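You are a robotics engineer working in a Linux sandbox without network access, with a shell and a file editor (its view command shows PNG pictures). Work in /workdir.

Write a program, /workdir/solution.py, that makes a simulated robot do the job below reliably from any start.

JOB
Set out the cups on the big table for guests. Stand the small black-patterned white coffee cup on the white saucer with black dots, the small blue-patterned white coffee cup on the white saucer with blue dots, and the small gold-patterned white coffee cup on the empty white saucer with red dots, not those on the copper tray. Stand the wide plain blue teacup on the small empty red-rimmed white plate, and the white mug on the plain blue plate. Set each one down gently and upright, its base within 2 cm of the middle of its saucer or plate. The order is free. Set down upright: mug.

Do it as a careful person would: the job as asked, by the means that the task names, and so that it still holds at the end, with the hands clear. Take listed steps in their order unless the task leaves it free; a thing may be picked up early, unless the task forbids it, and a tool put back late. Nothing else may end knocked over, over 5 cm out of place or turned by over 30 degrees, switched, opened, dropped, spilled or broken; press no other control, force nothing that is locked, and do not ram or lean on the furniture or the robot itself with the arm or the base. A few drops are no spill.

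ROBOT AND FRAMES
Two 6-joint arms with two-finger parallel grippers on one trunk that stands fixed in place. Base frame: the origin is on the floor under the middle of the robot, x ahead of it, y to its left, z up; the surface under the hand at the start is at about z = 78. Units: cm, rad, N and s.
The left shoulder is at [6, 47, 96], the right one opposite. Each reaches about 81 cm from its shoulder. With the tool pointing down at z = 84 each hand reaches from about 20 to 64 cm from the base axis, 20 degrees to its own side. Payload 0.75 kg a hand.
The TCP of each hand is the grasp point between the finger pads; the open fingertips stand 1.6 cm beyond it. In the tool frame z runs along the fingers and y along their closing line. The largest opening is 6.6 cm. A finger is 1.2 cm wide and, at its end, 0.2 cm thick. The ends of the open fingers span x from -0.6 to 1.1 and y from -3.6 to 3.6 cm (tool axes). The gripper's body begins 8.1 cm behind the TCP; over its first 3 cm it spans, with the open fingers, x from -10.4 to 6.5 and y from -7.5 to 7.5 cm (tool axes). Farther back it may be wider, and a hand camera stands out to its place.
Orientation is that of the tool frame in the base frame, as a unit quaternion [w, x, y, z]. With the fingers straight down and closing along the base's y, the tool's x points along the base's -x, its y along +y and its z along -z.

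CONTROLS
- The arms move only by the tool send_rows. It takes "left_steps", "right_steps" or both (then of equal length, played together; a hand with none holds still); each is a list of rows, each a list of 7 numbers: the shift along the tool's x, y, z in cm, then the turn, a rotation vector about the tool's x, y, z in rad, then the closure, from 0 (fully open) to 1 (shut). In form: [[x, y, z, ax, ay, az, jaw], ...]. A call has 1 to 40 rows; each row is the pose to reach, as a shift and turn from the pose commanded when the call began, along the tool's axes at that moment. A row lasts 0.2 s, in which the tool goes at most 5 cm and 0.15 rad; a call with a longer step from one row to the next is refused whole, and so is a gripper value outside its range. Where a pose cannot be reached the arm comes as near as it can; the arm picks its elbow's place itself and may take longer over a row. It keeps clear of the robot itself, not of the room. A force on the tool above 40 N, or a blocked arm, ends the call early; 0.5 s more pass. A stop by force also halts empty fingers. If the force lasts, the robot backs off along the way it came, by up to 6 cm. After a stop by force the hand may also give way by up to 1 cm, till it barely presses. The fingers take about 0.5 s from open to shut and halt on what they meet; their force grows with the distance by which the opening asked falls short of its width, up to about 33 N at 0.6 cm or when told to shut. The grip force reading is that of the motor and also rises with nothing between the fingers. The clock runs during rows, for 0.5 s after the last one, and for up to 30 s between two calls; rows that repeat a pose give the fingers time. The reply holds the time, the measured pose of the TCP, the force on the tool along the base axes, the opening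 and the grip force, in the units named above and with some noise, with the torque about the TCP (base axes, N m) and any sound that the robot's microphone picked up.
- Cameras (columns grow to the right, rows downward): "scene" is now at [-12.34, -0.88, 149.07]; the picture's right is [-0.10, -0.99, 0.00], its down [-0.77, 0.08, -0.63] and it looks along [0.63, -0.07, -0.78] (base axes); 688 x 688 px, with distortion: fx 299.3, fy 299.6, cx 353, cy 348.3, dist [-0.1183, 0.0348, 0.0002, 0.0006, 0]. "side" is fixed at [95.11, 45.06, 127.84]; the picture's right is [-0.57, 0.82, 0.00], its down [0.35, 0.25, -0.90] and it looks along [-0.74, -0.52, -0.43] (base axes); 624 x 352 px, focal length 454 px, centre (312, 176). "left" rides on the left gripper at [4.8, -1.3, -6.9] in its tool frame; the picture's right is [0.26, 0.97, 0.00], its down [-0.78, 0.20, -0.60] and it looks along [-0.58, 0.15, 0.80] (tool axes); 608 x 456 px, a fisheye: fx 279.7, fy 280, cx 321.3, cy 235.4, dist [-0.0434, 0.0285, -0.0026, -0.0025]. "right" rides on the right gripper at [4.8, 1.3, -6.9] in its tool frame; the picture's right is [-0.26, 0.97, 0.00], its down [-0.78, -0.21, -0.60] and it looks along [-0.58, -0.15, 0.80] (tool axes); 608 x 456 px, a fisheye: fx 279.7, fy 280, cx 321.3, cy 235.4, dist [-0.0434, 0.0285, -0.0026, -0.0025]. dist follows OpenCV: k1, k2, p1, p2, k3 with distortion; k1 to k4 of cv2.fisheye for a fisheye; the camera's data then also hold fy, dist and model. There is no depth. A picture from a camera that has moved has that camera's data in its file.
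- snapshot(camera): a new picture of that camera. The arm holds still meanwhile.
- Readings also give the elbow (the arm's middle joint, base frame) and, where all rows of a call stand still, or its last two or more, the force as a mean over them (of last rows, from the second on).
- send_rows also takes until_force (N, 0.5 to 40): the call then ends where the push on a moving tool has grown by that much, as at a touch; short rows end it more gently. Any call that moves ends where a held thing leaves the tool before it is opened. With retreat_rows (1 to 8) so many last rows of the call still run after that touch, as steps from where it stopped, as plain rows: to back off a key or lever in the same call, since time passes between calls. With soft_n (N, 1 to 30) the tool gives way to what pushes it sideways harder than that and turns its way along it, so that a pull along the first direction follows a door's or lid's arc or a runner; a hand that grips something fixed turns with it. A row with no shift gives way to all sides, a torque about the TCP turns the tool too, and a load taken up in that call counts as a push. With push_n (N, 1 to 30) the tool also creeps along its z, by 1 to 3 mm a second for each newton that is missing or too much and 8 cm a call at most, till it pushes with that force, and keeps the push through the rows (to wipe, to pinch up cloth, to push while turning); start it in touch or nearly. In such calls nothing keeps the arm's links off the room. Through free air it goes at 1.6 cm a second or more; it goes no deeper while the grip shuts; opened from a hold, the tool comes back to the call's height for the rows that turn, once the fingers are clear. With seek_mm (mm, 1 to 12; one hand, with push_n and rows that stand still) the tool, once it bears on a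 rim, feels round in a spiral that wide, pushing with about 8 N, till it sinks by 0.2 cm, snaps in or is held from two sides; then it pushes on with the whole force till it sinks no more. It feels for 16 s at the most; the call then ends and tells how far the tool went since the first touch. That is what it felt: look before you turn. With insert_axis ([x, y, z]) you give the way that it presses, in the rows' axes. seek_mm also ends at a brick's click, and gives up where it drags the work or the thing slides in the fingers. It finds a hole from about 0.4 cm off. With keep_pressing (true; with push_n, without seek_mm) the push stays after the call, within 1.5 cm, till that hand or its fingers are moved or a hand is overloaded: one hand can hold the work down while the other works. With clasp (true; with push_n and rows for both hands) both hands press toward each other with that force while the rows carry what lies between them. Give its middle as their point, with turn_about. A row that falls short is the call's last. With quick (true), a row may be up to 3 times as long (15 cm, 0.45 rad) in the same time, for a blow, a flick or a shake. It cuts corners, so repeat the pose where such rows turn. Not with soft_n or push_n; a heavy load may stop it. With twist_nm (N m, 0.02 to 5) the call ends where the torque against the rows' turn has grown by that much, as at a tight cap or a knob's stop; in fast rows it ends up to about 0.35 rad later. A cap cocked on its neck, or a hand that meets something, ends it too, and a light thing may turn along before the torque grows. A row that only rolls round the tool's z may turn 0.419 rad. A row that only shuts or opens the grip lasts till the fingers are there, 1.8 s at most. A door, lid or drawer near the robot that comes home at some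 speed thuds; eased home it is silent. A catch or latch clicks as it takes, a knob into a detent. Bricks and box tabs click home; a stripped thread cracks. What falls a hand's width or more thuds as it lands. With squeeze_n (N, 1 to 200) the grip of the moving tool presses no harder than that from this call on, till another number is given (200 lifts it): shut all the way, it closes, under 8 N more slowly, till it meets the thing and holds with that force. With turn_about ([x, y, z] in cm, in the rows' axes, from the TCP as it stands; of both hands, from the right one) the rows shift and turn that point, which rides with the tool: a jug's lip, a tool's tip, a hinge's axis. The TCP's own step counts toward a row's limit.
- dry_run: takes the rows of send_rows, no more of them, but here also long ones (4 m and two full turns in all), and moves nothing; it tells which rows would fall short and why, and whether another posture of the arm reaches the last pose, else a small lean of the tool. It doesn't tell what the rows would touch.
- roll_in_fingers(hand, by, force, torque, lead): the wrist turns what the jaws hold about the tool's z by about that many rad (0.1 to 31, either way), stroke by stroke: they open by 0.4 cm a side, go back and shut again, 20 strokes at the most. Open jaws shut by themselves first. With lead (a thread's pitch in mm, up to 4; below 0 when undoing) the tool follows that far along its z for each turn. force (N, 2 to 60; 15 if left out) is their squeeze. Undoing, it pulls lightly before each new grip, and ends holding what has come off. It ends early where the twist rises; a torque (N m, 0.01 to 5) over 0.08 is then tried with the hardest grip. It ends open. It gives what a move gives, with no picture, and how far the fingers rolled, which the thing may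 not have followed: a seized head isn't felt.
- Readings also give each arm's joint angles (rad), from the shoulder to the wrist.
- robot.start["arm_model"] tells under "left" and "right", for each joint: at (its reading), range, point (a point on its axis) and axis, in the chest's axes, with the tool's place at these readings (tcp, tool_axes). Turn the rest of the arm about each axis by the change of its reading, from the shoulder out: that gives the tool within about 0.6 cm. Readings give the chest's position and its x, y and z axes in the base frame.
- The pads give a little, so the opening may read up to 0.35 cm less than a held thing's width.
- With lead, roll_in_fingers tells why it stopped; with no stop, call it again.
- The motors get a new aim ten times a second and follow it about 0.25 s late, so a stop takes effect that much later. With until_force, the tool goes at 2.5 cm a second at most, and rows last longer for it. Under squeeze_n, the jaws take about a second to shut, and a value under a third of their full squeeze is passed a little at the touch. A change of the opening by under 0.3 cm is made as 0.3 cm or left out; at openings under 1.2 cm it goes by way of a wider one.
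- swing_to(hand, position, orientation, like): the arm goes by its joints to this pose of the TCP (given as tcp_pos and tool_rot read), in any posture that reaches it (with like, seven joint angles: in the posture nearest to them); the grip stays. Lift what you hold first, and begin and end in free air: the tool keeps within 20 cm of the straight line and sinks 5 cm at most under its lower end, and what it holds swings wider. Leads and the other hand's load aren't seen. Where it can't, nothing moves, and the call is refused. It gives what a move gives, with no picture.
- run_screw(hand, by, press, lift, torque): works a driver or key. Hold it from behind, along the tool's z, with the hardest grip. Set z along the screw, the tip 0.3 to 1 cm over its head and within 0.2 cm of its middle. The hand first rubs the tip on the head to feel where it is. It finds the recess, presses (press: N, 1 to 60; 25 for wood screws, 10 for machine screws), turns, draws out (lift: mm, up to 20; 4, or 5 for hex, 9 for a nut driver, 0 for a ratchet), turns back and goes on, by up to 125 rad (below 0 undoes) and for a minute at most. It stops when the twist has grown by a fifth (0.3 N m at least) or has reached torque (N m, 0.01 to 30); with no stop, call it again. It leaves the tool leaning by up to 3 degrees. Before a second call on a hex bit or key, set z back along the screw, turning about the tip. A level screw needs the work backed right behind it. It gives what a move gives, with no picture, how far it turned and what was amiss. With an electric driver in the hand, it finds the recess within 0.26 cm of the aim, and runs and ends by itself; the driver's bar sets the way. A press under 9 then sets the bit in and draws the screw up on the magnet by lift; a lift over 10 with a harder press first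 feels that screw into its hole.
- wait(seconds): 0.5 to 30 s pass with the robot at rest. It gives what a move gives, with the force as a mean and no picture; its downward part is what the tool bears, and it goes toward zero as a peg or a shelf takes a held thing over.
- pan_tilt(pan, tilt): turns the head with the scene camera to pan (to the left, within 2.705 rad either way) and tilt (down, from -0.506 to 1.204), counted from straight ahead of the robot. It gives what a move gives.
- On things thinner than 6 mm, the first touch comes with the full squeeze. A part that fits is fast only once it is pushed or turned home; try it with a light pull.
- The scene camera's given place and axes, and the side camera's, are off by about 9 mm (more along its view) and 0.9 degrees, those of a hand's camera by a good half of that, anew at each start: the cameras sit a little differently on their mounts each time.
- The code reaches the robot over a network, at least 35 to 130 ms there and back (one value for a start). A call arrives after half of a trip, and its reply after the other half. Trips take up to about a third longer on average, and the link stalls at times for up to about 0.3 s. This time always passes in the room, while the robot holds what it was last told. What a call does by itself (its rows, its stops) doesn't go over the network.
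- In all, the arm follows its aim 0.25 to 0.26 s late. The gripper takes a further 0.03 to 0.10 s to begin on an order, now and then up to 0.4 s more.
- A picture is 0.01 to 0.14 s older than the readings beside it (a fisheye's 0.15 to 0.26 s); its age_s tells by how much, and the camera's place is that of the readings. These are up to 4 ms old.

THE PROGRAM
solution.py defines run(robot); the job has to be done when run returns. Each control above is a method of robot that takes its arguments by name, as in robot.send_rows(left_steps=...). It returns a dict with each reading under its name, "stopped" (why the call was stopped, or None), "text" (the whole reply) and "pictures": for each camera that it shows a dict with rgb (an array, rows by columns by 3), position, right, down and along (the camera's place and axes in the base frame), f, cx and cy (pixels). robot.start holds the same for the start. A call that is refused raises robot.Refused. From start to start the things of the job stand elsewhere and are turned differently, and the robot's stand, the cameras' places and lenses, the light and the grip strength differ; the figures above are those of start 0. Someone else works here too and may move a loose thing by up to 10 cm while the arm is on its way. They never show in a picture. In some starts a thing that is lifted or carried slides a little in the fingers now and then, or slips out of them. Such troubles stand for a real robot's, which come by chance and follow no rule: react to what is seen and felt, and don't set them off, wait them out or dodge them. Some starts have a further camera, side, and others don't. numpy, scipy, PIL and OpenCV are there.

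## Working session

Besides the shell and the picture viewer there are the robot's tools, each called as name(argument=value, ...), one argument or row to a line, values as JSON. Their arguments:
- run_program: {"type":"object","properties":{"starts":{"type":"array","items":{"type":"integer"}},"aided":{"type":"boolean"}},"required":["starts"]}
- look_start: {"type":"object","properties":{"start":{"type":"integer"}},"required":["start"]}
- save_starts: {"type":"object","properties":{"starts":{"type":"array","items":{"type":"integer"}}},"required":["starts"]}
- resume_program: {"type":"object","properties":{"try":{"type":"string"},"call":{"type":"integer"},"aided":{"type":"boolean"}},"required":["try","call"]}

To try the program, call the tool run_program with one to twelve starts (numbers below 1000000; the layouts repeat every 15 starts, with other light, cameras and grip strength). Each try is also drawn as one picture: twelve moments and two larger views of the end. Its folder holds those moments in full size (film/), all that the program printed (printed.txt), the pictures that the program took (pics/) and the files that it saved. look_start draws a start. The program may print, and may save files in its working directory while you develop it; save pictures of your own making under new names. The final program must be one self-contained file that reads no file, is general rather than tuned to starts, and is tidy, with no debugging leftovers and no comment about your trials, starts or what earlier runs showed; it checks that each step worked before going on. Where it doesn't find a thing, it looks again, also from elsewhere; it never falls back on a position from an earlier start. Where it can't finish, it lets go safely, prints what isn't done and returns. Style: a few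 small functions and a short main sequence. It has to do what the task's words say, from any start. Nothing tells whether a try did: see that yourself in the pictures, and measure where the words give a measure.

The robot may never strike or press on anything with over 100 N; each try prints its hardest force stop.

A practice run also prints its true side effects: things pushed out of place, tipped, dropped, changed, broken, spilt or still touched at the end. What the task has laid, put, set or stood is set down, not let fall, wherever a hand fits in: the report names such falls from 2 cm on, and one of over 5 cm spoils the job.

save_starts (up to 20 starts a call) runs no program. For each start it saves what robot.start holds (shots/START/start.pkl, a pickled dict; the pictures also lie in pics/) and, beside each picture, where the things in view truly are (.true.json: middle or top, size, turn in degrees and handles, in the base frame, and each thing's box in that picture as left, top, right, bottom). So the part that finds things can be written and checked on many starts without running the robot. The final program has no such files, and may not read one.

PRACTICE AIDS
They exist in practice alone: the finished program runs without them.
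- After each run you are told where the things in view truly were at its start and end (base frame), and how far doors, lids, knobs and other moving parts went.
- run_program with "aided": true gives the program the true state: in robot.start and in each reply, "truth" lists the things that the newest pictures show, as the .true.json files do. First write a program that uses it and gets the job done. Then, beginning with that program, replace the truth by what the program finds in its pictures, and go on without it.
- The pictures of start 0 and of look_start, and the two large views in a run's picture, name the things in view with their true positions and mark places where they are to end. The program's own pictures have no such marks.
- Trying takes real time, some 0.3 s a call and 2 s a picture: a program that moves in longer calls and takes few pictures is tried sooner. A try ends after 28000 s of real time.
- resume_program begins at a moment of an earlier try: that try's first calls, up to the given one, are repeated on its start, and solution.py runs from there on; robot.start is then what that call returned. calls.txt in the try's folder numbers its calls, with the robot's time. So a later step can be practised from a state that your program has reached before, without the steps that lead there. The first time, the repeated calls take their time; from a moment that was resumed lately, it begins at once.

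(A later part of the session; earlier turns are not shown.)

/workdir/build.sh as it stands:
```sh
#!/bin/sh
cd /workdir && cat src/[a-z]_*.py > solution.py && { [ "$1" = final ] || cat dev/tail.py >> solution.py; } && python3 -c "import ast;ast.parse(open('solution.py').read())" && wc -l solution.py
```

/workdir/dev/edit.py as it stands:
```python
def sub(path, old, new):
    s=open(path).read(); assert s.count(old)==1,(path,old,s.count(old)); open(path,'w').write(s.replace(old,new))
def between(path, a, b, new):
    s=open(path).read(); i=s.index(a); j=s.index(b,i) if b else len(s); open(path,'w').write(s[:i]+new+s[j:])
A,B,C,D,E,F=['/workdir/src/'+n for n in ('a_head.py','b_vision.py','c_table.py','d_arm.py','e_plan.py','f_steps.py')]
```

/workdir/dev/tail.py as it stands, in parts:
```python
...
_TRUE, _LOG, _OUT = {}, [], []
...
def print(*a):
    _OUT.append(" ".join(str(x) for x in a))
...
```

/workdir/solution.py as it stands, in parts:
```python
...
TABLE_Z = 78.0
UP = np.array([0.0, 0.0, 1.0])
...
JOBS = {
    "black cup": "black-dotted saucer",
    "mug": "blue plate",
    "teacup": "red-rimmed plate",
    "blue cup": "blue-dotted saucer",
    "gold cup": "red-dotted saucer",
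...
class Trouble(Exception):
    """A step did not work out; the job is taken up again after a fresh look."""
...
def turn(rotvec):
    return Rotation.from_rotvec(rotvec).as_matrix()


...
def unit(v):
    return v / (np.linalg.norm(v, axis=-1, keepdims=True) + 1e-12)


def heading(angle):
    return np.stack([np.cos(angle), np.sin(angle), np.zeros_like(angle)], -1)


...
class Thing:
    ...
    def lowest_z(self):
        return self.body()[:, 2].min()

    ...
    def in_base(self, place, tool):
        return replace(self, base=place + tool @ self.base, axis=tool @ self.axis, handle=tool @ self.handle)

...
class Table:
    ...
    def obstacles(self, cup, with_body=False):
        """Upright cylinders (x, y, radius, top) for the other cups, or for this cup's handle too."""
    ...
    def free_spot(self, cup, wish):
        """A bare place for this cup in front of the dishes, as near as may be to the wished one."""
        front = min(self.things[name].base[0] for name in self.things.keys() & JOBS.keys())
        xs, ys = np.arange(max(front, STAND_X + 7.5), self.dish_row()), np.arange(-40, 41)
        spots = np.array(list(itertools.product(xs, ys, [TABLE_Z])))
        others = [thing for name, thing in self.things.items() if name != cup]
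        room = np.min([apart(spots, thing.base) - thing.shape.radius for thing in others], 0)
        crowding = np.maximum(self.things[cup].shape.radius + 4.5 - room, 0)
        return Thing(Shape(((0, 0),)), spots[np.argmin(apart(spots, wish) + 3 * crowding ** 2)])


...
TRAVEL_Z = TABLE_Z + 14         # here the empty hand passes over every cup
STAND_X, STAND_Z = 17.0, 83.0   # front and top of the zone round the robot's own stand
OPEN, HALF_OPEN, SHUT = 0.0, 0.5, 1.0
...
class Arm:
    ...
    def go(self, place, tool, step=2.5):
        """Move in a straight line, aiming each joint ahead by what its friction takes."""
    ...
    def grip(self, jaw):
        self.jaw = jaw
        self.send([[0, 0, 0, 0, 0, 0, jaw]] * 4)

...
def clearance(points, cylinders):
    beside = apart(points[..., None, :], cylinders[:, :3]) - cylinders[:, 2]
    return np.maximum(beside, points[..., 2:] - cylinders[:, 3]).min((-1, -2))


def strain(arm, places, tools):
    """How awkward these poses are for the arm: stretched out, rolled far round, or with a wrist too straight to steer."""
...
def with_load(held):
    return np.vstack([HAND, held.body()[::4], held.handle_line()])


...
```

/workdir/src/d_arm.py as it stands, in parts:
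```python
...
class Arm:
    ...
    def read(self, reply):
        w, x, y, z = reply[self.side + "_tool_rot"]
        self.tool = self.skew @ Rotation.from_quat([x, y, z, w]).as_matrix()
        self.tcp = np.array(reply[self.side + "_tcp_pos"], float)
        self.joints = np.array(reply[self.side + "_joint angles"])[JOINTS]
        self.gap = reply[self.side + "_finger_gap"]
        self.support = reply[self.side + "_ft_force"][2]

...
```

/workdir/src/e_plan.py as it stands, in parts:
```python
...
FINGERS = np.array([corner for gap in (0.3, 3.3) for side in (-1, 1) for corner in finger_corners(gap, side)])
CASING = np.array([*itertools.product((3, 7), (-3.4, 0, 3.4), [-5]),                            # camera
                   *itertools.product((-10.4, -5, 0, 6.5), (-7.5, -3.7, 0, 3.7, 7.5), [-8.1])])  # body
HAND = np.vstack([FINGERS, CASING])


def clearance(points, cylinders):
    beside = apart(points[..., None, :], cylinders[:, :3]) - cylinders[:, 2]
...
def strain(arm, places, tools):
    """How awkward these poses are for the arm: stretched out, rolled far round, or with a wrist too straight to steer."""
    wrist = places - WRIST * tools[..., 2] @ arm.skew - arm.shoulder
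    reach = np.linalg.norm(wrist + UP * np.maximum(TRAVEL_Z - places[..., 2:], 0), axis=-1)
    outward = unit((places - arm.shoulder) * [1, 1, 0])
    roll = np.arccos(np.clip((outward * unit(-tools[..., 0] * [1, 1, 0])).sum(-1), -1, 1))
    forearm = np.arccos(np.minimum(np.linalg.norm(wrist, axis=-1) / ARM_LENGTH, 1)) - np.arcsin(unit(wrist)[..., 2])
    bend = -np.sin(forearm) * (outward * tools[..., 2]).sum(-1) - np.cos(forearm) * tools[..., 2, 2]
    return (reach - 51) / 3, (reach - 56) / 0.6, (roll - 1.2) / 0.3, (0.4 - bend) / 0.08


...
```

```bash
cd /workdir && export OMP_NUM_THREADS=1 OPENBLAS_NUM_THREADS=1 && python3 - <<'E'
exec(open('/workdir/dev/edit.py').read())
between(E,'CASING = ','HAND = np','''CASING = np.array([
    *itertools.product((2.5, 5.8), (-3, 0, 3), [-6.3]),                     # camera
    *itertools.product((-4, 0, 4), (-7.5, -3.7, 0, 3.7, 7.5), [-8.1]),      # body
    *itertools.product((-10.4, -7), (-2, 2), [-9.8]),
])
''')
sub(E,'''    return (reach - 51) / 3, (reach - 56) / 0.6, (roll - 1.2) / 0.3, (0.4 - bend) / 0.08''','''    slant = np.arccos(np.clip(-tools[..., 2, 2], -1, 1))
    return (reach - 51) / 3, (reach - 56) / 0.6, (roll - 1.2) / 0.3, (0.35 - bend) / 0.08, (slant - 0.8) / 0.08''')
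sub(E,'stretched out, rolled far round, or with a wrist too straight to steer.','stretched out, rolled far round, the wrist straight, the hand slanted.')
E
./build.sh; python3 dev/t_right.py 0 f | cut -c1-170; python3 dev/t_right.py 1; python3 dev/t_plan.py 0 | head -15
```

```text
1044 solution.py
mug [30. 32.] tilt 89 way 206 FAIL 56 l | tilt 45 strain [0 0 0 0 0] cups 1.7 ground 4.2 stand -0.8 | tilt 50 strain [0 0 0 0 1] cups 10.5 ground 4.1 stand 5.8
gold [ 37. -12.] tilt 87 way 21 FAIL 160 r | tilt 60 strain [ 4 10  0  0  3] cups -0.1 ground -0.5 stand 23.3 | tilt 50 strain [0 0 0 1 1] cups 5.6 ground 4.7 stand 8.6
mug [29. 36.] tilt 89 way 179 FAIL 103 l | tilt 47 strain [0 0 0 7 0] cups 4.8 ground 4.2 stand -0.8 | tilt 50 strain [0 0 0 0 1] cups 13.8 ground 4.1 stand 8.3
blue [34. 10.] tilt 87 way 348 FAIL 64 l | tilt 57 strain [2 2 6 0 2] cups 2.7 ground 1.3 stand 20.7 | tilt 50 strain [1 0 1 0 1] cups 4.9 ground 3.1 stand 4.6
blac [28. -4.] tilt 87 way 173 FAIL 41 r | tilt 37 strain [0 0 0 0 0] cups 2.4 ground 4.6 stand -0.4 | tilt 50 strain [1 0 0 0 1] cups 3.1 ground 1.6 stand 10.1
mug [26. 33.] tilt 89 way 133 FAIL 137 l | tilt 42 strain [0 0 0 9 0] cups 2.7 ground 2.3 stand -0.9 | tilt 50 strain [0 0 0 0 1] cups 4.2 ground 4.1 stand 4.3
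mug [27. 30.] tilt 89 way 137 FAIL 154 l | tilt 39 strain [ 0  0  0 10  0] cups 2.7 ground 4.2 stand -0.8 | tilt 50 strain [0 0 0 0 1] cups 8.2 ground 4.1 stand 7.4
blue [31. 11.] tilt 87 way 114 FAIL 43 l | tilt 41 strain [0 0 0 6 0] cups 4.2 ground 4.5 stand 3.4 | tilt 50 strain [1 0 0 0 1] cups 7.5 ground 3.1 stand 1.8
gold [28. -4.] tilt 87 way 202 FAIL 46 l | tilt 42 strain [2 0 0 0 0] cups 2.3 ground 4.7 stand -0.3 | tilt 50 strain [1 0 0 0 1] cups 5.2 ground 4.7 stand 5.5
blac [26. -3.] tilt 87 way 188 FAIL 53 r | tilt 38 strain [0 0 0 0 0] cups 2.6 ground 4.6 stand -0.4 | tilt 50 strain [1 0 1 0 1] cups 2.9 ground 1.5 stand 8.4
blue [22. 17.] tilt 87 way 206 FAIL 104 l | tilt 37 strain [0 0 1 0 0] cups 2.4 ground 4.4 stand -1.6 | tilt 50 strain [0 0 0 1 1] cups 7.6 ground 4.1 stand 4.7
gold [27. -9.] tilt 87 way 212 FAIL 59 r | tilt 38 strain [0 0 0 4 0] cups 2.4 ground 4.5 stand -0.5 | tilt 50 strain [0 0 0 0 1] cups 1.2 ground 1.0 stand 8.9
mug [25. 29.] tilt 89 way 228 FAIL 57 l | tilt 58 strain [0 0 2 0 3] cups 2.2 ground 2.1 stand -0.4 | tilt 50 strain [0 0 1 1 1] cups 6.1 ground 5.7 stand 2.6
gold [29. -6.] tilt 87 way 217 FAIL 49 r | tilt 42 strain [0 0 0 3 0] cups 4.2 ground 4.5 stand -0.2 | tilt 50 strain [1 0 1 0 1] cups 5.6 ground 3.1 stand 1.8
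{(False, 71): '7/7', (False, 87): '5/14', (True, 89): '3/8', (False, 66): '16/16'}
{(True, 89): '8/12', (False, 66): '8/8', (False, 87): '8/13', (False, 71): '11/12'}
0 blaR20:3 mugL1:0 teaR7:0 bluR30:7 golL30:6
1 blaR10:2 mugL1:0 teaR7:0 bluR20:5 golR1:0> golL20:3
2 blaR20:3 mugL1:0 teaR7:0 bluR20:5 golL30:4
3 blaR20:3 mugL1:0 teaR7:0 bluR30:5 golL30:6
4 blaL10:1 mugL1:0 teaR7:0 bluL1:0> bluR20:2 golL20:2
5 blaL20:2 mugL1:0 teaR7:0 bluR30:6 golL30:8
6 blaR30:4 mugL1:0 teaR7:0 bluL1:0> bluR10:1 golL30:6
7 blaL20:3 mugL1:0 teaR7:0 bluL1:0> bluR20:2 golL20:2
8 blaR20:3 mugL1:0 teaR7:0 bluR20:3 golR10:1> golL20:3
9 blaR20:4 mugL1:0 teaR7:0 bluL1:0> bluR10:2 golR1:0> golL10:2
10 blaR20:4 mugL1:0 teaR7:0 bluR30:4 golL30:6
11 blaL10:1 mugL1:0 teaR7:0 bluL1:0> bluR10:2 golL20:5
12 blaR20:3 mugL1:0 teaR7:0 bluR20:4 golR1:0> golL20:5
13 blaL20:2 mugL1:0 teaR7:0 bluL1:0> bluR20:2 golL10:2
14 blaR20:3 mugL1:0 teaR7:0 bluR30:7 golL30:9
```

```bash
cd /workdir && export OMP_NUM_THREADS=1 OPENBLAS_NUM_THREADS=1 && python3 - <<'E'
exec(open('/workdir/dev/edit.py').read())
sub(D,'STAND_X, STAND_Z = 17.0, 83.0','STAND_X, STAND_Z = 17.3, 82.0')
sub(C,'STAND_X + 7.5','STAND_X + 7')
sub(E,'STAND_X + 7.5','STAND_X + 7')
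E
./build.sh; python3 dev/t_right.py 0; python3 dev/t_right.py 1
cat > dev/drop.py <<'E'


# ======== development only: let each cup fall once on its way
_deliver, _dropped, _rng = deliver, set(), None
def deliver(arm, table, name, held, goal):
    global _rng
    _rng = _rng or np.random.default_rng(int(abs(arm.tcp[1] * 1000)))
    if name in _dropped or (name == "teacup" and _rng.random() < 0.5) or any(v[2] > 10 for n, v in _TRUE.items() if n in JOBS):
        return _deliver(arm, table, name, held, goal)
    _dropped.add(name)
    cup = held.in_base(*arm.pose)
    arm.go(arm.tcp + unit((goal.base - cup.base) * [1, 1, 0]) * _rng.uniform(1, 6) + UP * 0.5, arm.tool)
    for _ in range(50):
        tool = turn(heading(_rng.uniform(0, 7)) * _rng.uniform(0.6, 0.8)) @ arm.tool
        place = arm.tcp + UP * (TABLE_Z + 2.5 - held.in_base(arm.tcp, tool).lowest_z())
        if max(strain(arm, place, tool)) < 1.2 and clearance(place + with_load(held) @ tool.T, table.obstacles(name)) > 1: break
    arm.go(place, tool)
    arm.grip(HALF_OPEN); arm.go(arm.tcp + 4 * UP, arm.tool); arm.grip(SHUT)
    print("DROP", name, _TRUE[name])
    raise Trouble("test drop")
E
cat dev/drop.py >> solution.py
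```

```text
1044 solution.py
{(False, 71): '7/7', (False, 87): '9/14', (True, 89): '5/8', (False, 66): '16/16'}
{(True, 89): '9/12', (False, 66): '8/8', (False, 87): '10/13', (False, 71): '11/12'}
```

run_program(
  starts=[51,52,53],
  aided=true,
)

```text
start 51: the program ran to its end; ended at 1289 s after 572 calls; force stops 0; side effects: coffee cup tipped; picture: runs/016_start51/film.png
truly, at the start (base frame, cm): black patterned coffee cup middle [30.5, -2.6, 80.6], turned -100.0 degrees; black patterned coffee saucer middle [45.2, -0.8, 78.8], turned 87.0 degrees; blue patterned coffee cup middle [23.2, 17.6, 80.6], turned -70.0 degrees; blue patterned coffee saucer middle [43.0, -12.3, 78.8], turned -90.0 degrees; gold patterned coffee cup middle [28.3, -12.6, 80.6], turned -73.0 degrees; tea saucer middle [43.0, 11.7, 78.8], turned -90.0 degrees; teacup middle [26.6, -38.6, 81.1], turned -90.0 degrees; meze plate middle [40.5, -32.4, 79.0], turned 90.0 degrees; mug middle [27.2, 30.6, 82.3], turned -90.0 degrees; blue dessert plate middle [41.9, 33.5, 79.0], turned 94.0 degrees; cherry stoner plunger middle [56.5, 29.0, 96.2], slid to -0.0 (shut 0.0, open 4.6); cherry middle [54.8, 15.1, 79.7], turned -36.0 degrees; sugar cube middle [55.0, -19.1, 79.1], turned -91.0 degrees; sugar cube middle [55.0, -21.0, 79.1], turned -92.0 degrees; cherry middle [57.1, 12.9, 79.7], turned 27.0 degrees; cherry middle [56.9, 17.1, 79.7], turned 52.0 degrees
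truly, at the end (base frame, cm): black patterned coffee cup middle [46.0, -2.0, 81.1], turned -39.0 degrees; black patterned coffee saucer middle [45.2, -0.8, 78.8], turned 87.0 degrees; blue patterned coffee cup middle [24.9, -0.7, 80.6], turned -46.0 degrees; blue patterned coffee saucer middle [43.0, -12.3, 78.8], turned -90.0 degrees; gold patterned coffee cup middle [29.2, -14.3, 80.2], turned -26.0 degrees; tea saucer middle [43.0, 11.7, 78.8], turned -90.0 degrees; teacup middle [40.5, -33.5, 81.8], turned -90.0 degrees; meze plate middle [40.5, -32.4, 79.0], turned 90.0 degrees; mug middle [42.3, 32.2, 83.0], turned -65.0 degrees; blue dessert plate middle [41.9, 33.5, 79.0], turned 94.0 degrees; cherry stoner plunger middle [56.5, 29.0, 96.2], slid to -0.0 (shut 0.0, open 4.6); walnut middle [53.2, -47.8, 79.9], turned -97.0 degrees; walnut middle [57.0, -45.9, 79.8], turned -179.0 degrees; wooden walnut bowl middle [57.0, -48.7, 80.1], turned -90.0 degrees; brass mortar middle [56.0, 54.0, 82.3], turned -90.0 degrees; walnut middle [57.6, -51.5, 79.9], turned 1.0 degrees
truly, parts that move: cherry stoner plunger slides from 0 (shut) to 46 (open) mm: -0 at the start, -0 to -0 on the way, -0 at the end
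DROP black cup (array([35.  ,  1.54, 78.  ]), -83.0, 0)
black cup: test drop
mug: it slid to the fingertips
DROP mug (array([28.72, 38.48, 78.05]), -80.0, 0)
mug: test drop
DROP blue cup (array([26.4, 12.5, 77.6]), -59.0, 87)
blue cup: test drop
blue cup: it is no longer where it was
blue cup: it slid to the fingertips
blue cup: it is being moved
blue cup: it slid to the fingertips
blue cup: it slid to the fingertips
DROP gold cup (array([ 29.2, -14.3,  77.6]), -26.0, 87)
gold cup: test drop
gold cup: no safe grip was found
gold cup: no safe grip was found
gold cup: no safe grip was found
gold cup: no safe grip was found
gold cup: no safe grip was found
gold cup: no safe grip was found
gold cup: no safe grip was found
Not done: the blue cup on the blue-dotted saucer.
Not done: the gold cup on the red-dotted saucer.

start 52: the program ran to its end; ended at 938 s after 420 calls; force stops 0; side effects: guest cup tipped; picture: runs/016_start52/film.png
truly, at the start (base frame, cm): black patterned coffee cup middle [32.5, 5.5, 80.6], turned -7.0 degrees; black patterned coffee saucer middle [48.0, 4.7, 78.8], turned -90.0 degrees; blue patterned coffee cup middle [31.6, 14.7, 80.6], turned 31.0 degrees; blue patterned coffee saucer middle [48.0, -7.3, 78.8], turned -90.0 degrees; gold patterned coffee cup middle [30.1, -6.8, 80.6], turned -111.0 degrees; tea saucer middle [48.0, 16.7, 78.8], turned -90.0 degrees; teacup middle [29.7, -32.7, 81.1], turned -90.0 degrees; meze plate middle [46.0, -21.0, 79.0], turned -90.0 degrees; mug middle [31.5, 32.8, 82.3], turned -90.0 degrees; blue dessert plate middle [45.5, 43.7, 79.0], turned -178.0 degrees; sugar cube middle [60.0, -14.1, 79.1], turned -91.0 degrees; sugar cube middle [60.0, -16.0, 79.1], turned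 -92.0 degrees; sugar cube middle [60.0, -17.9, 79.1], turned -90.0 degrees; sugar bowl middle [61.0, -16.2, 79.8], turned -90.0 degrees; sugar cube middle [62.0, -14.1, 79.1], turned -93.0 degrees; sugar cube middle [62.0, -16.0, 79.1], turned -93.0 degrees
truly, at the end (base frame, cm): black patterned coffee cup middle [39.5, 8.7, 80.3], turned -57.0 degrees; black patterned coffee saucer middle [48.0, 4.7, 78.8], turned -90.0 degrees; blue patterned coffee cup middle [48.8, -7.5, 81.1], turned 6.0 degrees; blue patterned coffee saucer middle [48.0, -7.2, 78.8], turned -90.0 degrees; gold patterned coffee cup middle [48.3, 15.7, 81.1], turned -78.0 degrees; tea saucer middle [48.0, 16.7, 78.8], turned -90.0 degrees; teacup middle [46.0, -22.1, 81.8], turned -88.0 degrees; meze plate middle [46.0, -21.0, 79.0], turned -90.0 degrees; mug middle [45.8, 41.9, 83.0], turned -83.0 degrees; blue dessert plate middle [45.5, 43.7, 79.0], turned -178.0 degrees; cherry stoner plunger middle [61.5, 34.0, 96.2], slid to -0.0 (shut 0.0, open 4.6); walnut middle [58.2, -42.8, 79.9], turned -97.0 degrees; walnut middle [62.0, -40.9, 79.8], turned -179.0 degrees; wooden walnut bowl middle [62.0, -43.7, 80.1], turned -90.0 degrees; walnut middle [62.6, -46.5, 79.9], turned 1.0 degrees
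truly, parts that move: cherry stoner plunger slides from 0 (shut) to 46 (open) mm: -0 at the start, -0 to -0 on the way, -0 at the end
DROP black cup (array([35.1,  2.1, 77.6]), -29.0, 87)
black cup: test drop
black cup: no safe grip was found
black cup: no safe grip was found
black cup: no safe grip was found
black cup: no safe grip was found
black cup: no safe grip was found
black cup: no safe grip was found
black cup: no safe grip was found
Not done: the black cup on the black-dotted saucer.

start 53: the program ran to its end; ended at 1468 s after 663 calls; force stops 0; side effects: coffee cup tipped; own mug is still touched; coffee cup was dropped, not set down; picture: runs/016_start53/film.png
truly, at the start (base frame, cm): black patterned coffee cup middle [32.2, -7.3, 80.6], turned -92.0 degrees; black patterned coffee saucer middle [48.0, -5.3, 78.8], turned -90.0 degrees; blue patterned coffee cup middle [28.0, 4.2, 80.6], turned -117.0 degrees; blue patterned coffee saucer middle [45.6, -16.8, 78.8], turned 1.0 degrees; gold patterned coffee cup middle [30.6, -18.5, 80.6], turned -131.0 degrees; tea saucer middle [48.0, 6.7, 78.8], turned -90.0 degrees; teacup middle [28.0, -30.1, 81.1], turned -90.0 degrees; meze plate middle [45.5, -33.6, 79.0], turned 93.0 degrees; mug middle [28.4, 14.9, 82.3], turned -90.0 degrees; blue dessert plate middle [48.0, 22.0, 79.0], turned -90.0 degrees; sugar cube middle [60.0, -24.1, 79.1], turned -91.0 degrees; sugar cube middle [60.0, -26.0, 79.1], turned -92.0 degrees; sugar cube middle [60.0, -27.9, 79.1], turned -90.0 degrees; sugar bowl middle [61.0, -26.2, 79.8], turned -90.0 degrees; sugar cube middle [62.0, -24.1, 79.1], turned -93.0 degrees; sugar cube middle [62.0, -26.0, 79.1], turned -93.0 degrees
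truly, at the end (base frame, cm): black patterned coffee cup middle [48.0, -6.1, 81.1], turned -99.0 degrees; black patterned coffee saucer middle [48.0, -5.3, 78.8], turned -90.0 degrees; blue patterned coffee cup middle [44.4, -17.8, 81.1], turned -155.0 degrees; blue patterned coffee saucer middle [45.6, -16.8, 78.8], turned 1.0 degrees; gold patterned coffee cup middle [20.0, -0.8, 7.7], turned 127.0 degrees; tea saucer middle [48.0, 6.7, 78.8], turned -90.0 degrees; teacup middle [45.6, -35.2, 81.8], turned -86.0 degrees; meze plate middle [45.5, -33.6, 79.0], turned 93.0 degrees; mug middle [21.9, 12.6, 81.4], turned -69.0 degrees; blue dessert plate middle [48.0, 22.0, 79.0], turned -90.0 degrees; walnut middle [58.2, -52.8, 79.9], turned -97.0 degrees; brass mortar middle [61.0, 49.0, 82.3], turned -90.0 degrees; cherry stoner plunger middle [61.5, 24.0, 96.2], slid to -0.0 (shut 0.0, open 4.6); sugar cube middle [60.0, -27.9, 79.1], turned -90.0 degrees
truly, parts that move: cherry stoner plunger slides from 0 (shut) to 46 (open) mm: -0 at the start, -0 to -0 on the way, -0 at the end
DROP black cup (array([33.84, -1.17, 78.  ]), -79.0, 0)
black cup: test drop
DROP mug (array([22.7 , 12.4 , 77.45]), -77.0, 41)
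mug: test drop
mug: the cup or its dish can't be seen
mug: the cup or its dish can't be seen
mug: the cup or its dish can't be seen
mug: it is no longer where it was
mug: it is being moved
mug: it is being moved
mug: it is being moved
teacup: it is no longer where it was
gold cup: it is no longer where it was
gold cup: it is no longer where it was
gold cup: no safe grip was found
gold cup: no safe grip was found
gold cup: no safe grip was found
gold cup: no safe grip was found
gold cup: no safe grip was found
Not done: the mug on the blue plate.
Not done: the gold cup on the red-dotted saucer.
```

```bash
cd /workdir; wc -l src/*.py solution.py | tail -8; sed -n '/DROP blue/,/DROP gold/p' runs/016_start51/out.txt | grep -v "^survey\|map err\|handle err" | cut -c1-175 | head -64
```

```text
  163 src/a_head.py
  197 src/b_vision.py
  121 src/c_table.py
  174 src/d_arm.py
  116 src/e_plan.py
  191 src/f_steps.py
 1064 solution.py
 2026 total
DROP blue cup (array([26.4, 12.5, 77.6]), -59.0, 87)
blue cup: test drop
   pinch cost 7.3 right yaw 76 lean 30
PLAN blue cup [25.54 13.55 78.  ] right yaw 76 lean 30 -> dish [ 43.33 -12.14  78.  ]
   track #179 blue cup LOST 
blue cup: it is no longer where it was
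   pose #189 blue cup 0.38 [25.93 13.62 81.3 ] axis 30 handle -59 -59.0 err [-0.06  0.45  0.77] tilt 87/87
   pose #195 blue cup 0.35 [25.97 13.66 81.22] axis 32 handle -57 -59.0 err [0.01 0.49 0.72] tilt 86/87
   pinch cost 6.2 left yaw -133 lean 47
PLAN blue cup [23.76 12.3  81.04] left yaw -133 lean 47 -> relay [24.3 12.  78. ]
   track #198 blue cup 0.46 shift [-0.92  0.54 -1.05] err [-1.26  1.53  0.03] tilt 85/87
   pinch cost 6.3 left yaw -134 lean 47
   track #201 blue cup 0.50 shift [ 0.27 -0.16  0.05] err [-1.02  1.43 -0.02] tilt 87/87
   load #206 0.53 gap 0.34 slide [0.03 0.29 1.98] turn 1 [21.95 12.1  83.05] tilt 84 err [-1.25  0.59 -0.37] tilt 84/72
   TRUTH moved blue cup (array([25.5, 12.6, 77.7]), -58.0, 71) -> (array([26.2, 13.3, 77.6]), -57.0, 87)
blue cup: it slid to the fingertips
   pose #228 blue cup 0.38 [25.67 14.39 81.2 ] axis 33 handle -56 -57.0 err [-0.09  0.42  0.72] tilt 88/87
   pose #234 blue cup 0.38 [25.6  14.55 81.17] axis 33 handle -56 -57.0 err [-0.14  0.56  0.79] tilt 88/87
   pinch cost 6.3 left yaw -133 lean 48
PLAN blue cup [23.42 13.13 81.06] left yaw -133 lean 48 -> relay [24.3 13.  78. ]
   track #237 blue cup 0.48 shift [-0.89  0.48 -0.9 ] err [-1.41  1.58  0.1 ] tilt 87/87
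   pinch cost 6.4 left yaw -133 lean 48
   track #240 blue cup 0.50 shift [-0.54 -0.93 -0.04] err [-2.05  0.83 -0.02] tilt 89/87
blue cup: it is being moved
   pose #250 blue cup 0.40 [25.6  14.46 81.15] axis 33 handle -57 -57.0 err [-0.16  0.49  0.66] tilt 88/87
   pose #256 blue cup 0.36 [25.69 14.5  81.24] axis 34 handle -56 -57.0 err [-0.04  0.51  0.87] tilt 86/87
   pinch cost 6.1 left yaw -133 lean 47
PLAN blue cup [23.53 13.06 81.07] left yaw -133 lean 47 -> relay [24.3 13.  78. ]
   track #259 blue cup 0.46 shift [-1.04  0.6  -1.04] err [-1.44  1.62  0.06] tilt 85/87
   pinch cost 6.0 left yaw -133 lean 47
   track #262 blue cup 0.54 shift [-0.19 -0.61  0.05] err [-1.69  1.13 -0.01] tilt 88/87
   TRUTH moved blue cup (array([26.2, 13.3, 77.6]), -57.0, 87) -> (array([25.7, 13. , 77.7]), -53.0, 71)
   load #267 0.45 gap 0.39 slide [0.04 0.68 2.14] turn 3 [21.17 12.03 82.4 ] tilt 82 err [-1.63 -0.01 -0.45] tilt 82/65
   TRUTH moved blue cup (array([25.1, 13.2, 77.7]), -60.0, 71) -> (array([26.1, 14.3, 77.6]), -56.0, 87)
blue cup: it slid to the fingertips
   pose #289 blue cup 0.36 [25.53 15.44 81.22] axis 34 handle -54 -56.0 err [-0.15  0.57  0.56] tilt 87/87
   pose #295 blue cup 0.38 [25.51 15.47 81.23] axis 35 handle 137 -56.0 err [-0.72  1.3   1.86] tilt 87/87
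   pinch cost 12.5 left yaw -135 lean 48
   pinch cost 14.6 left yaw -135 lean 48
   pinch cost 7.1 left yaw -120 lean 1
PLAN blue cup [23.39 13.98 81.1 ] left yaw -135 lean 48 -> relay [24.3 14.  78. ]
   track #298 blue cup 0.47 shift [-0.92  0.4  -0.96] err [-1.41  1.44  0.01] tilt 89/87
   pinch cost 15.9 left yaw -139 lean 41
   track #301 blue cup 0.53 shift [0.31 0.32 0.12] err [-1.    1.57  0.14] tilt 88/87
   load #306 0.63 gap 0.27 slide [0.01 0.39 1.31] turn 1 [21.56 14.17 83.  ] tilt 88 err [-0.9  1.4 -0.3] tilt 88/74
   TRUTH moved blue cup (array([24.7, 13.9, 78.3]), -63.0, 74) -> (array([24.9, 13. , 77.7]), -64.0, 71)
blue cup: it slid to the fingertips
   pose #325 blue cup 0.42 [24.3  14.8  81.76] axis 24 handle 45 -60.0 err [-0.53  1.87  0.65] tilt 74/71
   pose #331 blue cup 0.38 [24.21 14.98 81.94] axis 23 handle 49 -60.0 err [-0.63  2.05  0.82] tilt 76/71
   pinch cost 3.8 left yaw -4 lean 48
PLAN blue cup [21.9  13.98 81.3 ] left yaw -4 lean 48 -> relay [24.3 14.  78. ]
   track #334 blue cup 0.44 shift [-0.37 -0.34 -1.83] err [-1.22  1.49  0.06] tilt 70/71
   pinch cost 3.4 left yaw -2 lean 43
   track #337 blue cup 0.50 shift [ 0.04  0.01 -0.19] err [-1.15  1.48 -0.19] tilt 71/71
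   load #342 0.46 gap 0.62 slide [-0.22 -0.48  0.26] turn 3 [21.57 13.22 83.54] tilt 69 err [-1.16  1.27 -0.51] tilt 69/70
   way [26.28 12.57 85.71] [26.28 12.57 86.11] [25.46 12.14 86.5 ] [24.64 11.7  86.88] [24.64 11.7  86.88] yaw -0 lean 29
   load #345 0.40 gap 0.62 slide [-0.03  0.05  0.06] turn 0 [24.49 14.07 82.35] tilt 1 err [ 0.71 -0.39  0.15] tilt 1/3
   set #351 blue cup err [ 0.75 -0.55  0.02] tilt 0/0 true offset [-19.43  26.66   0.  ]
   pinch cost 9.3 right yaw 106 lean 30
   pinch cost 1.0 left yaw -30 lean 10
   pinch cost 0.2 right yaw 135 lean 1
PLAN blue cup [23.75 14.81 78.  ] left yaw -30 lean 10 -> relay [24.3  0.  78. ]
   track #357 blue cup 0.61 shift [ 0.43 -0.5   0.03] err [ 0.61 -0.05  0.03] tilt 0/0
   pinch cost 0.3 left yaw -135 lean 1
```

```bash
cd /workdir && sed -n '/DROP gold/,$p' runs/016_start51/out.txt | grep -v "^survey\|map err\|handle err" | cut -c1-175 | head -9; echo; sed -n '/DROP black/,$p' runs/016_start52/out.txt | grep -v "^survey\|map err\|handle err" | cut -c1-175 | head -14; grep "TRUTH" runs/016_start52/out.txt | cut -c1-170; echo; sed -n '/DROP mug/,$p' runs/016_start53/out.txt | grep "pose\|TRUTH\|: \|DROP\|track.*mug" | grep -v ^survey | cut -c1-175 | head -44
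```

```text
DROP gold cup (array([ 29.2, -14.3,  77.6]), -26.0, 87)
gold cup: test drop
   pose #420 gold cup 0.55 [ 28.5 -13.8  80.4] axis -118 handle -28 -26.0 err [0.04 0.11 0.06] tilt 90/87
   pose #426 gold cup 0.43 [ 28.32 -14.14  80.74] axis -113 handle -24 -26.0 err [-0.1  -0.19  0.44] tilt 81/87
   pinch cost 29.3 right yaw 50 lean 37
   pinch cost 30.4 right yaw 50 lean 37
   pinch cost 0.2 right yaw 45 lean 1
PLAN gold cup [ 29.33 -11.77  80.35] right yaw 50 lean 37 -> relay [ 29.39 -12.    78.  ]
   track #429 gold cup 0.46 shift [0.54 0.47 0.4 ] err [-0.44  0.64  0.68] tilt 87/87

DROP black cup (array([35.1,  2.1, 77.6]), -29.0, 87)
black cup: test drop
   pose #54 black cup 0.69 [34.    2.74 80.36] axis -118 handle -29 -29.0 err [-0.37  0.24  0.02] tilt 87/87
   pose #60 black cup 0.68 [33.94  2.67 80.44] axis -118 handle -28 -29.0 err [-0.42  0.17  0.09] tilt 86/87
   pinch cost inf None None
   pinch cost inf None None
   pinch cost 0.0 left yaw -120 lean 1
black cup: no safe grip was found
   pose #85 black cup 0.69 [33.97  2.68 80.49] axis -118 handle -29 -29.0 err [-0.4   0.18  0.15] tilt 86/87
   pose #91 black cup 0.68 [33.96  2.67 80.45] axis -118 handle -29 -29.0 err [-0.4   0.17  0.11] tilt 85/87
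   pinch cost inf None None
   pinch cost inf None None
   pinch cost 0.0 left yaw -120 lean 1
black cup: no safe grip was found
   TRUTH moved black cup (array([35.8,  4.9, 78.5]), -22.0, 40) -> (array([35.4,  2. , 77.6]), -29.0, 87)
   TRUTH moved black cup (array([35.1,  2.1, 77.6]), -29.0, 87) -> (array([38.,  6., 78.]), -28.0, 30)
   TRUTH moved black cup (array([38.,  6., 78.]), -28.0, 30) -> (array([39.5,  8.7, 77.7]), -57.0, 71)

DROP mug (array([22.7 , 12.4 , 77.45]), -77.0, 41)
mug: test drop
   pose #98 mug 0.24 [22.8  13.43 80.55] axis -146 handle -65 -76.0 err [ 0.64 -0.37 -1.6 ] tilt 62/41
   pose #104 mug 0.32 [22.55 15.26 81.2 ] axis 173 handle -74 -76.0 err [0.17 1.41 0.02] tilt 41/41
mug: the cup or its dish can't be seen
   pose #129 mug 0.15 [23.04 13.62 82.64] axis -179 handle 141 -76.0 err [-0.75  2.02 -0.02] tilt 44/41
   pose #135 mug 0.31 [22.52 15.21 81.24] axis 173 handle -74 -76.0 err [0.14 1.35 0.06] tilt 40/41
mug: the cup or its dish can't be seen
   pose #160 mug 0.16 [23.06 13.62 82.67] axis 177 handle -169 -76.0 err [-0.91  0.99 -0.09] tilt 43/40
   pose #166 mug 0.32 [22.51 15.01 81.48] axis -179 handle -72 -76.0 err [0.18 1.13 0.16] tilt 39/40
mug: the cup or its dish can't be seen
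   pose #191 mug 0.26 [22.18 13.62 81.05] axis -145 handle -58 -71.0 err [ 0.33 -0.23 -0.66] tilt 51/33
   pose #197 mug 0.36 [22.24 14.79 81.1 ] axis 154 handle -100 -71.0 err [-0.75  0.74 -0.22] tilt 34/33
   track #200 mug LOST 
mug: it is no longer where it was
   TRUTH moved mug (array([22.5 , 12.5 , 77.25]), -70.0, 30) -> (array([21.95, 14.  , 77.25]), -70.0, 29)
   pose #225 mug 0.40 [21.97 14.66 80.99] axis 150 handle 86 -70.0 err [ 0.22  2.19 -0.84] tilt 32/28
   pose #231 mug 0.41 [21.96 14.63 81.03] axis 147 handle -101 -70.0 err [-0.19 -0.9  -0.  ] tilt 32/28
   track #234 mug 0.37 shift [ 0.5   2.01 -0.61] err [ 0.53  1.4  -0.81] tilt 28/28
   track #237 mug 0.51 shift [0.51 0.84 0.19] err [ 0.92  2.08 -0.69] tilt 30/28
mug: it is being moved
   pose #251 mug 0.39 [21.84 14.94 81.17] axis 150 handle 108 -70.0 err [-0.47  2.32 -0.88] tilt 31/27
   pose #257 mug 0.41 [21.88 14.63 81.  ] axis 147 handle -101 -70.0 err [-0.27 -0.9  -0.04] tilt 31/27
   track #260 mug 0.37 shift [ 0.48  1.67 -0.6 ] err [ 0.41  1.19 -0.85] tilt 27/27
   track #263 mug 0.51 shift [0.48 1.08 0.15] err [ 0.8   2.01 -0.75] tilt 29/27
mug: it is being moved
   pose #289 mug 0.39 [21.7  14.25 81.22] axis 139 handle -102 -70.0 err [-0.37 -1.34  0.31] tilt 34/26
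   pose #295 mug 0.41 [21.79 14.69 81.04] axis 148 handle -100 -70.0 err [-0.25 -0.95 -0.02] tilt 30/26
   track #298 mug 0.40 shift [ 0.41  1.26 -0.58] err [ 0.52  0.95 -0.79] tilt 25/26
   track #301 mug 0.51 shift [0.49 1.23 0.13] err [ 0.88  1.8  -0.72] tilt 27/26
mug: it is being moved
   TRUTH moved teacup (array([ 28. , -28.8,  78. ]), -90.0, 0) -> (array([ 32.33, -32.2 ,  78.  ]), -87.0, 0)
teacup: it is no longer where it was
   TRUTH moved gold cup (array([24.08, -0.55, 77.8 ]), 156.0, 9) -> (array([20. , -0.8,  5.1]), 127.0, 87)
gold cup: it is no longer where it was
gold cup: it is no longer where it was
   pose #514 gold cup 0.43 [21.8  14.86 81.56] axis 14 handle 81 127.0 err [ 1.89 16.23 73.23] tilt 70/87
   pose #520 gold cup 0.44 [22.15 14.58 80.47] axis 7 handle 79 127.0 err [ 2.27 16.   72.21] tilt 71/87
gold cup: no safe grip was found
   pose #545 gold cup 0.42 [21.55 15.28 81.59] axis 14 handle 76 127.0 err [ 1.67 16.56 73.2 ] tilt 72/87
   pose #551 gold cup 0.42 [22.05 14.71 80.7 ] axis 9 handle 80 127.0 err [ 2.16 16.12 72.42] tilt 71/87
gold cup: no safe grip was found
   pose #576 gold cup 0.41 [21.86 14.69 81.38] axis 13 handle 86 127.0 err [ 1.9  16.14 73.13] tilt 71/87
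   pose #582 gold cup 0.43 [22.08 14.71 80.48] axis 7 handle 80 127.0 err [ 2.2  16.14 72.22] tilt 71/87
```

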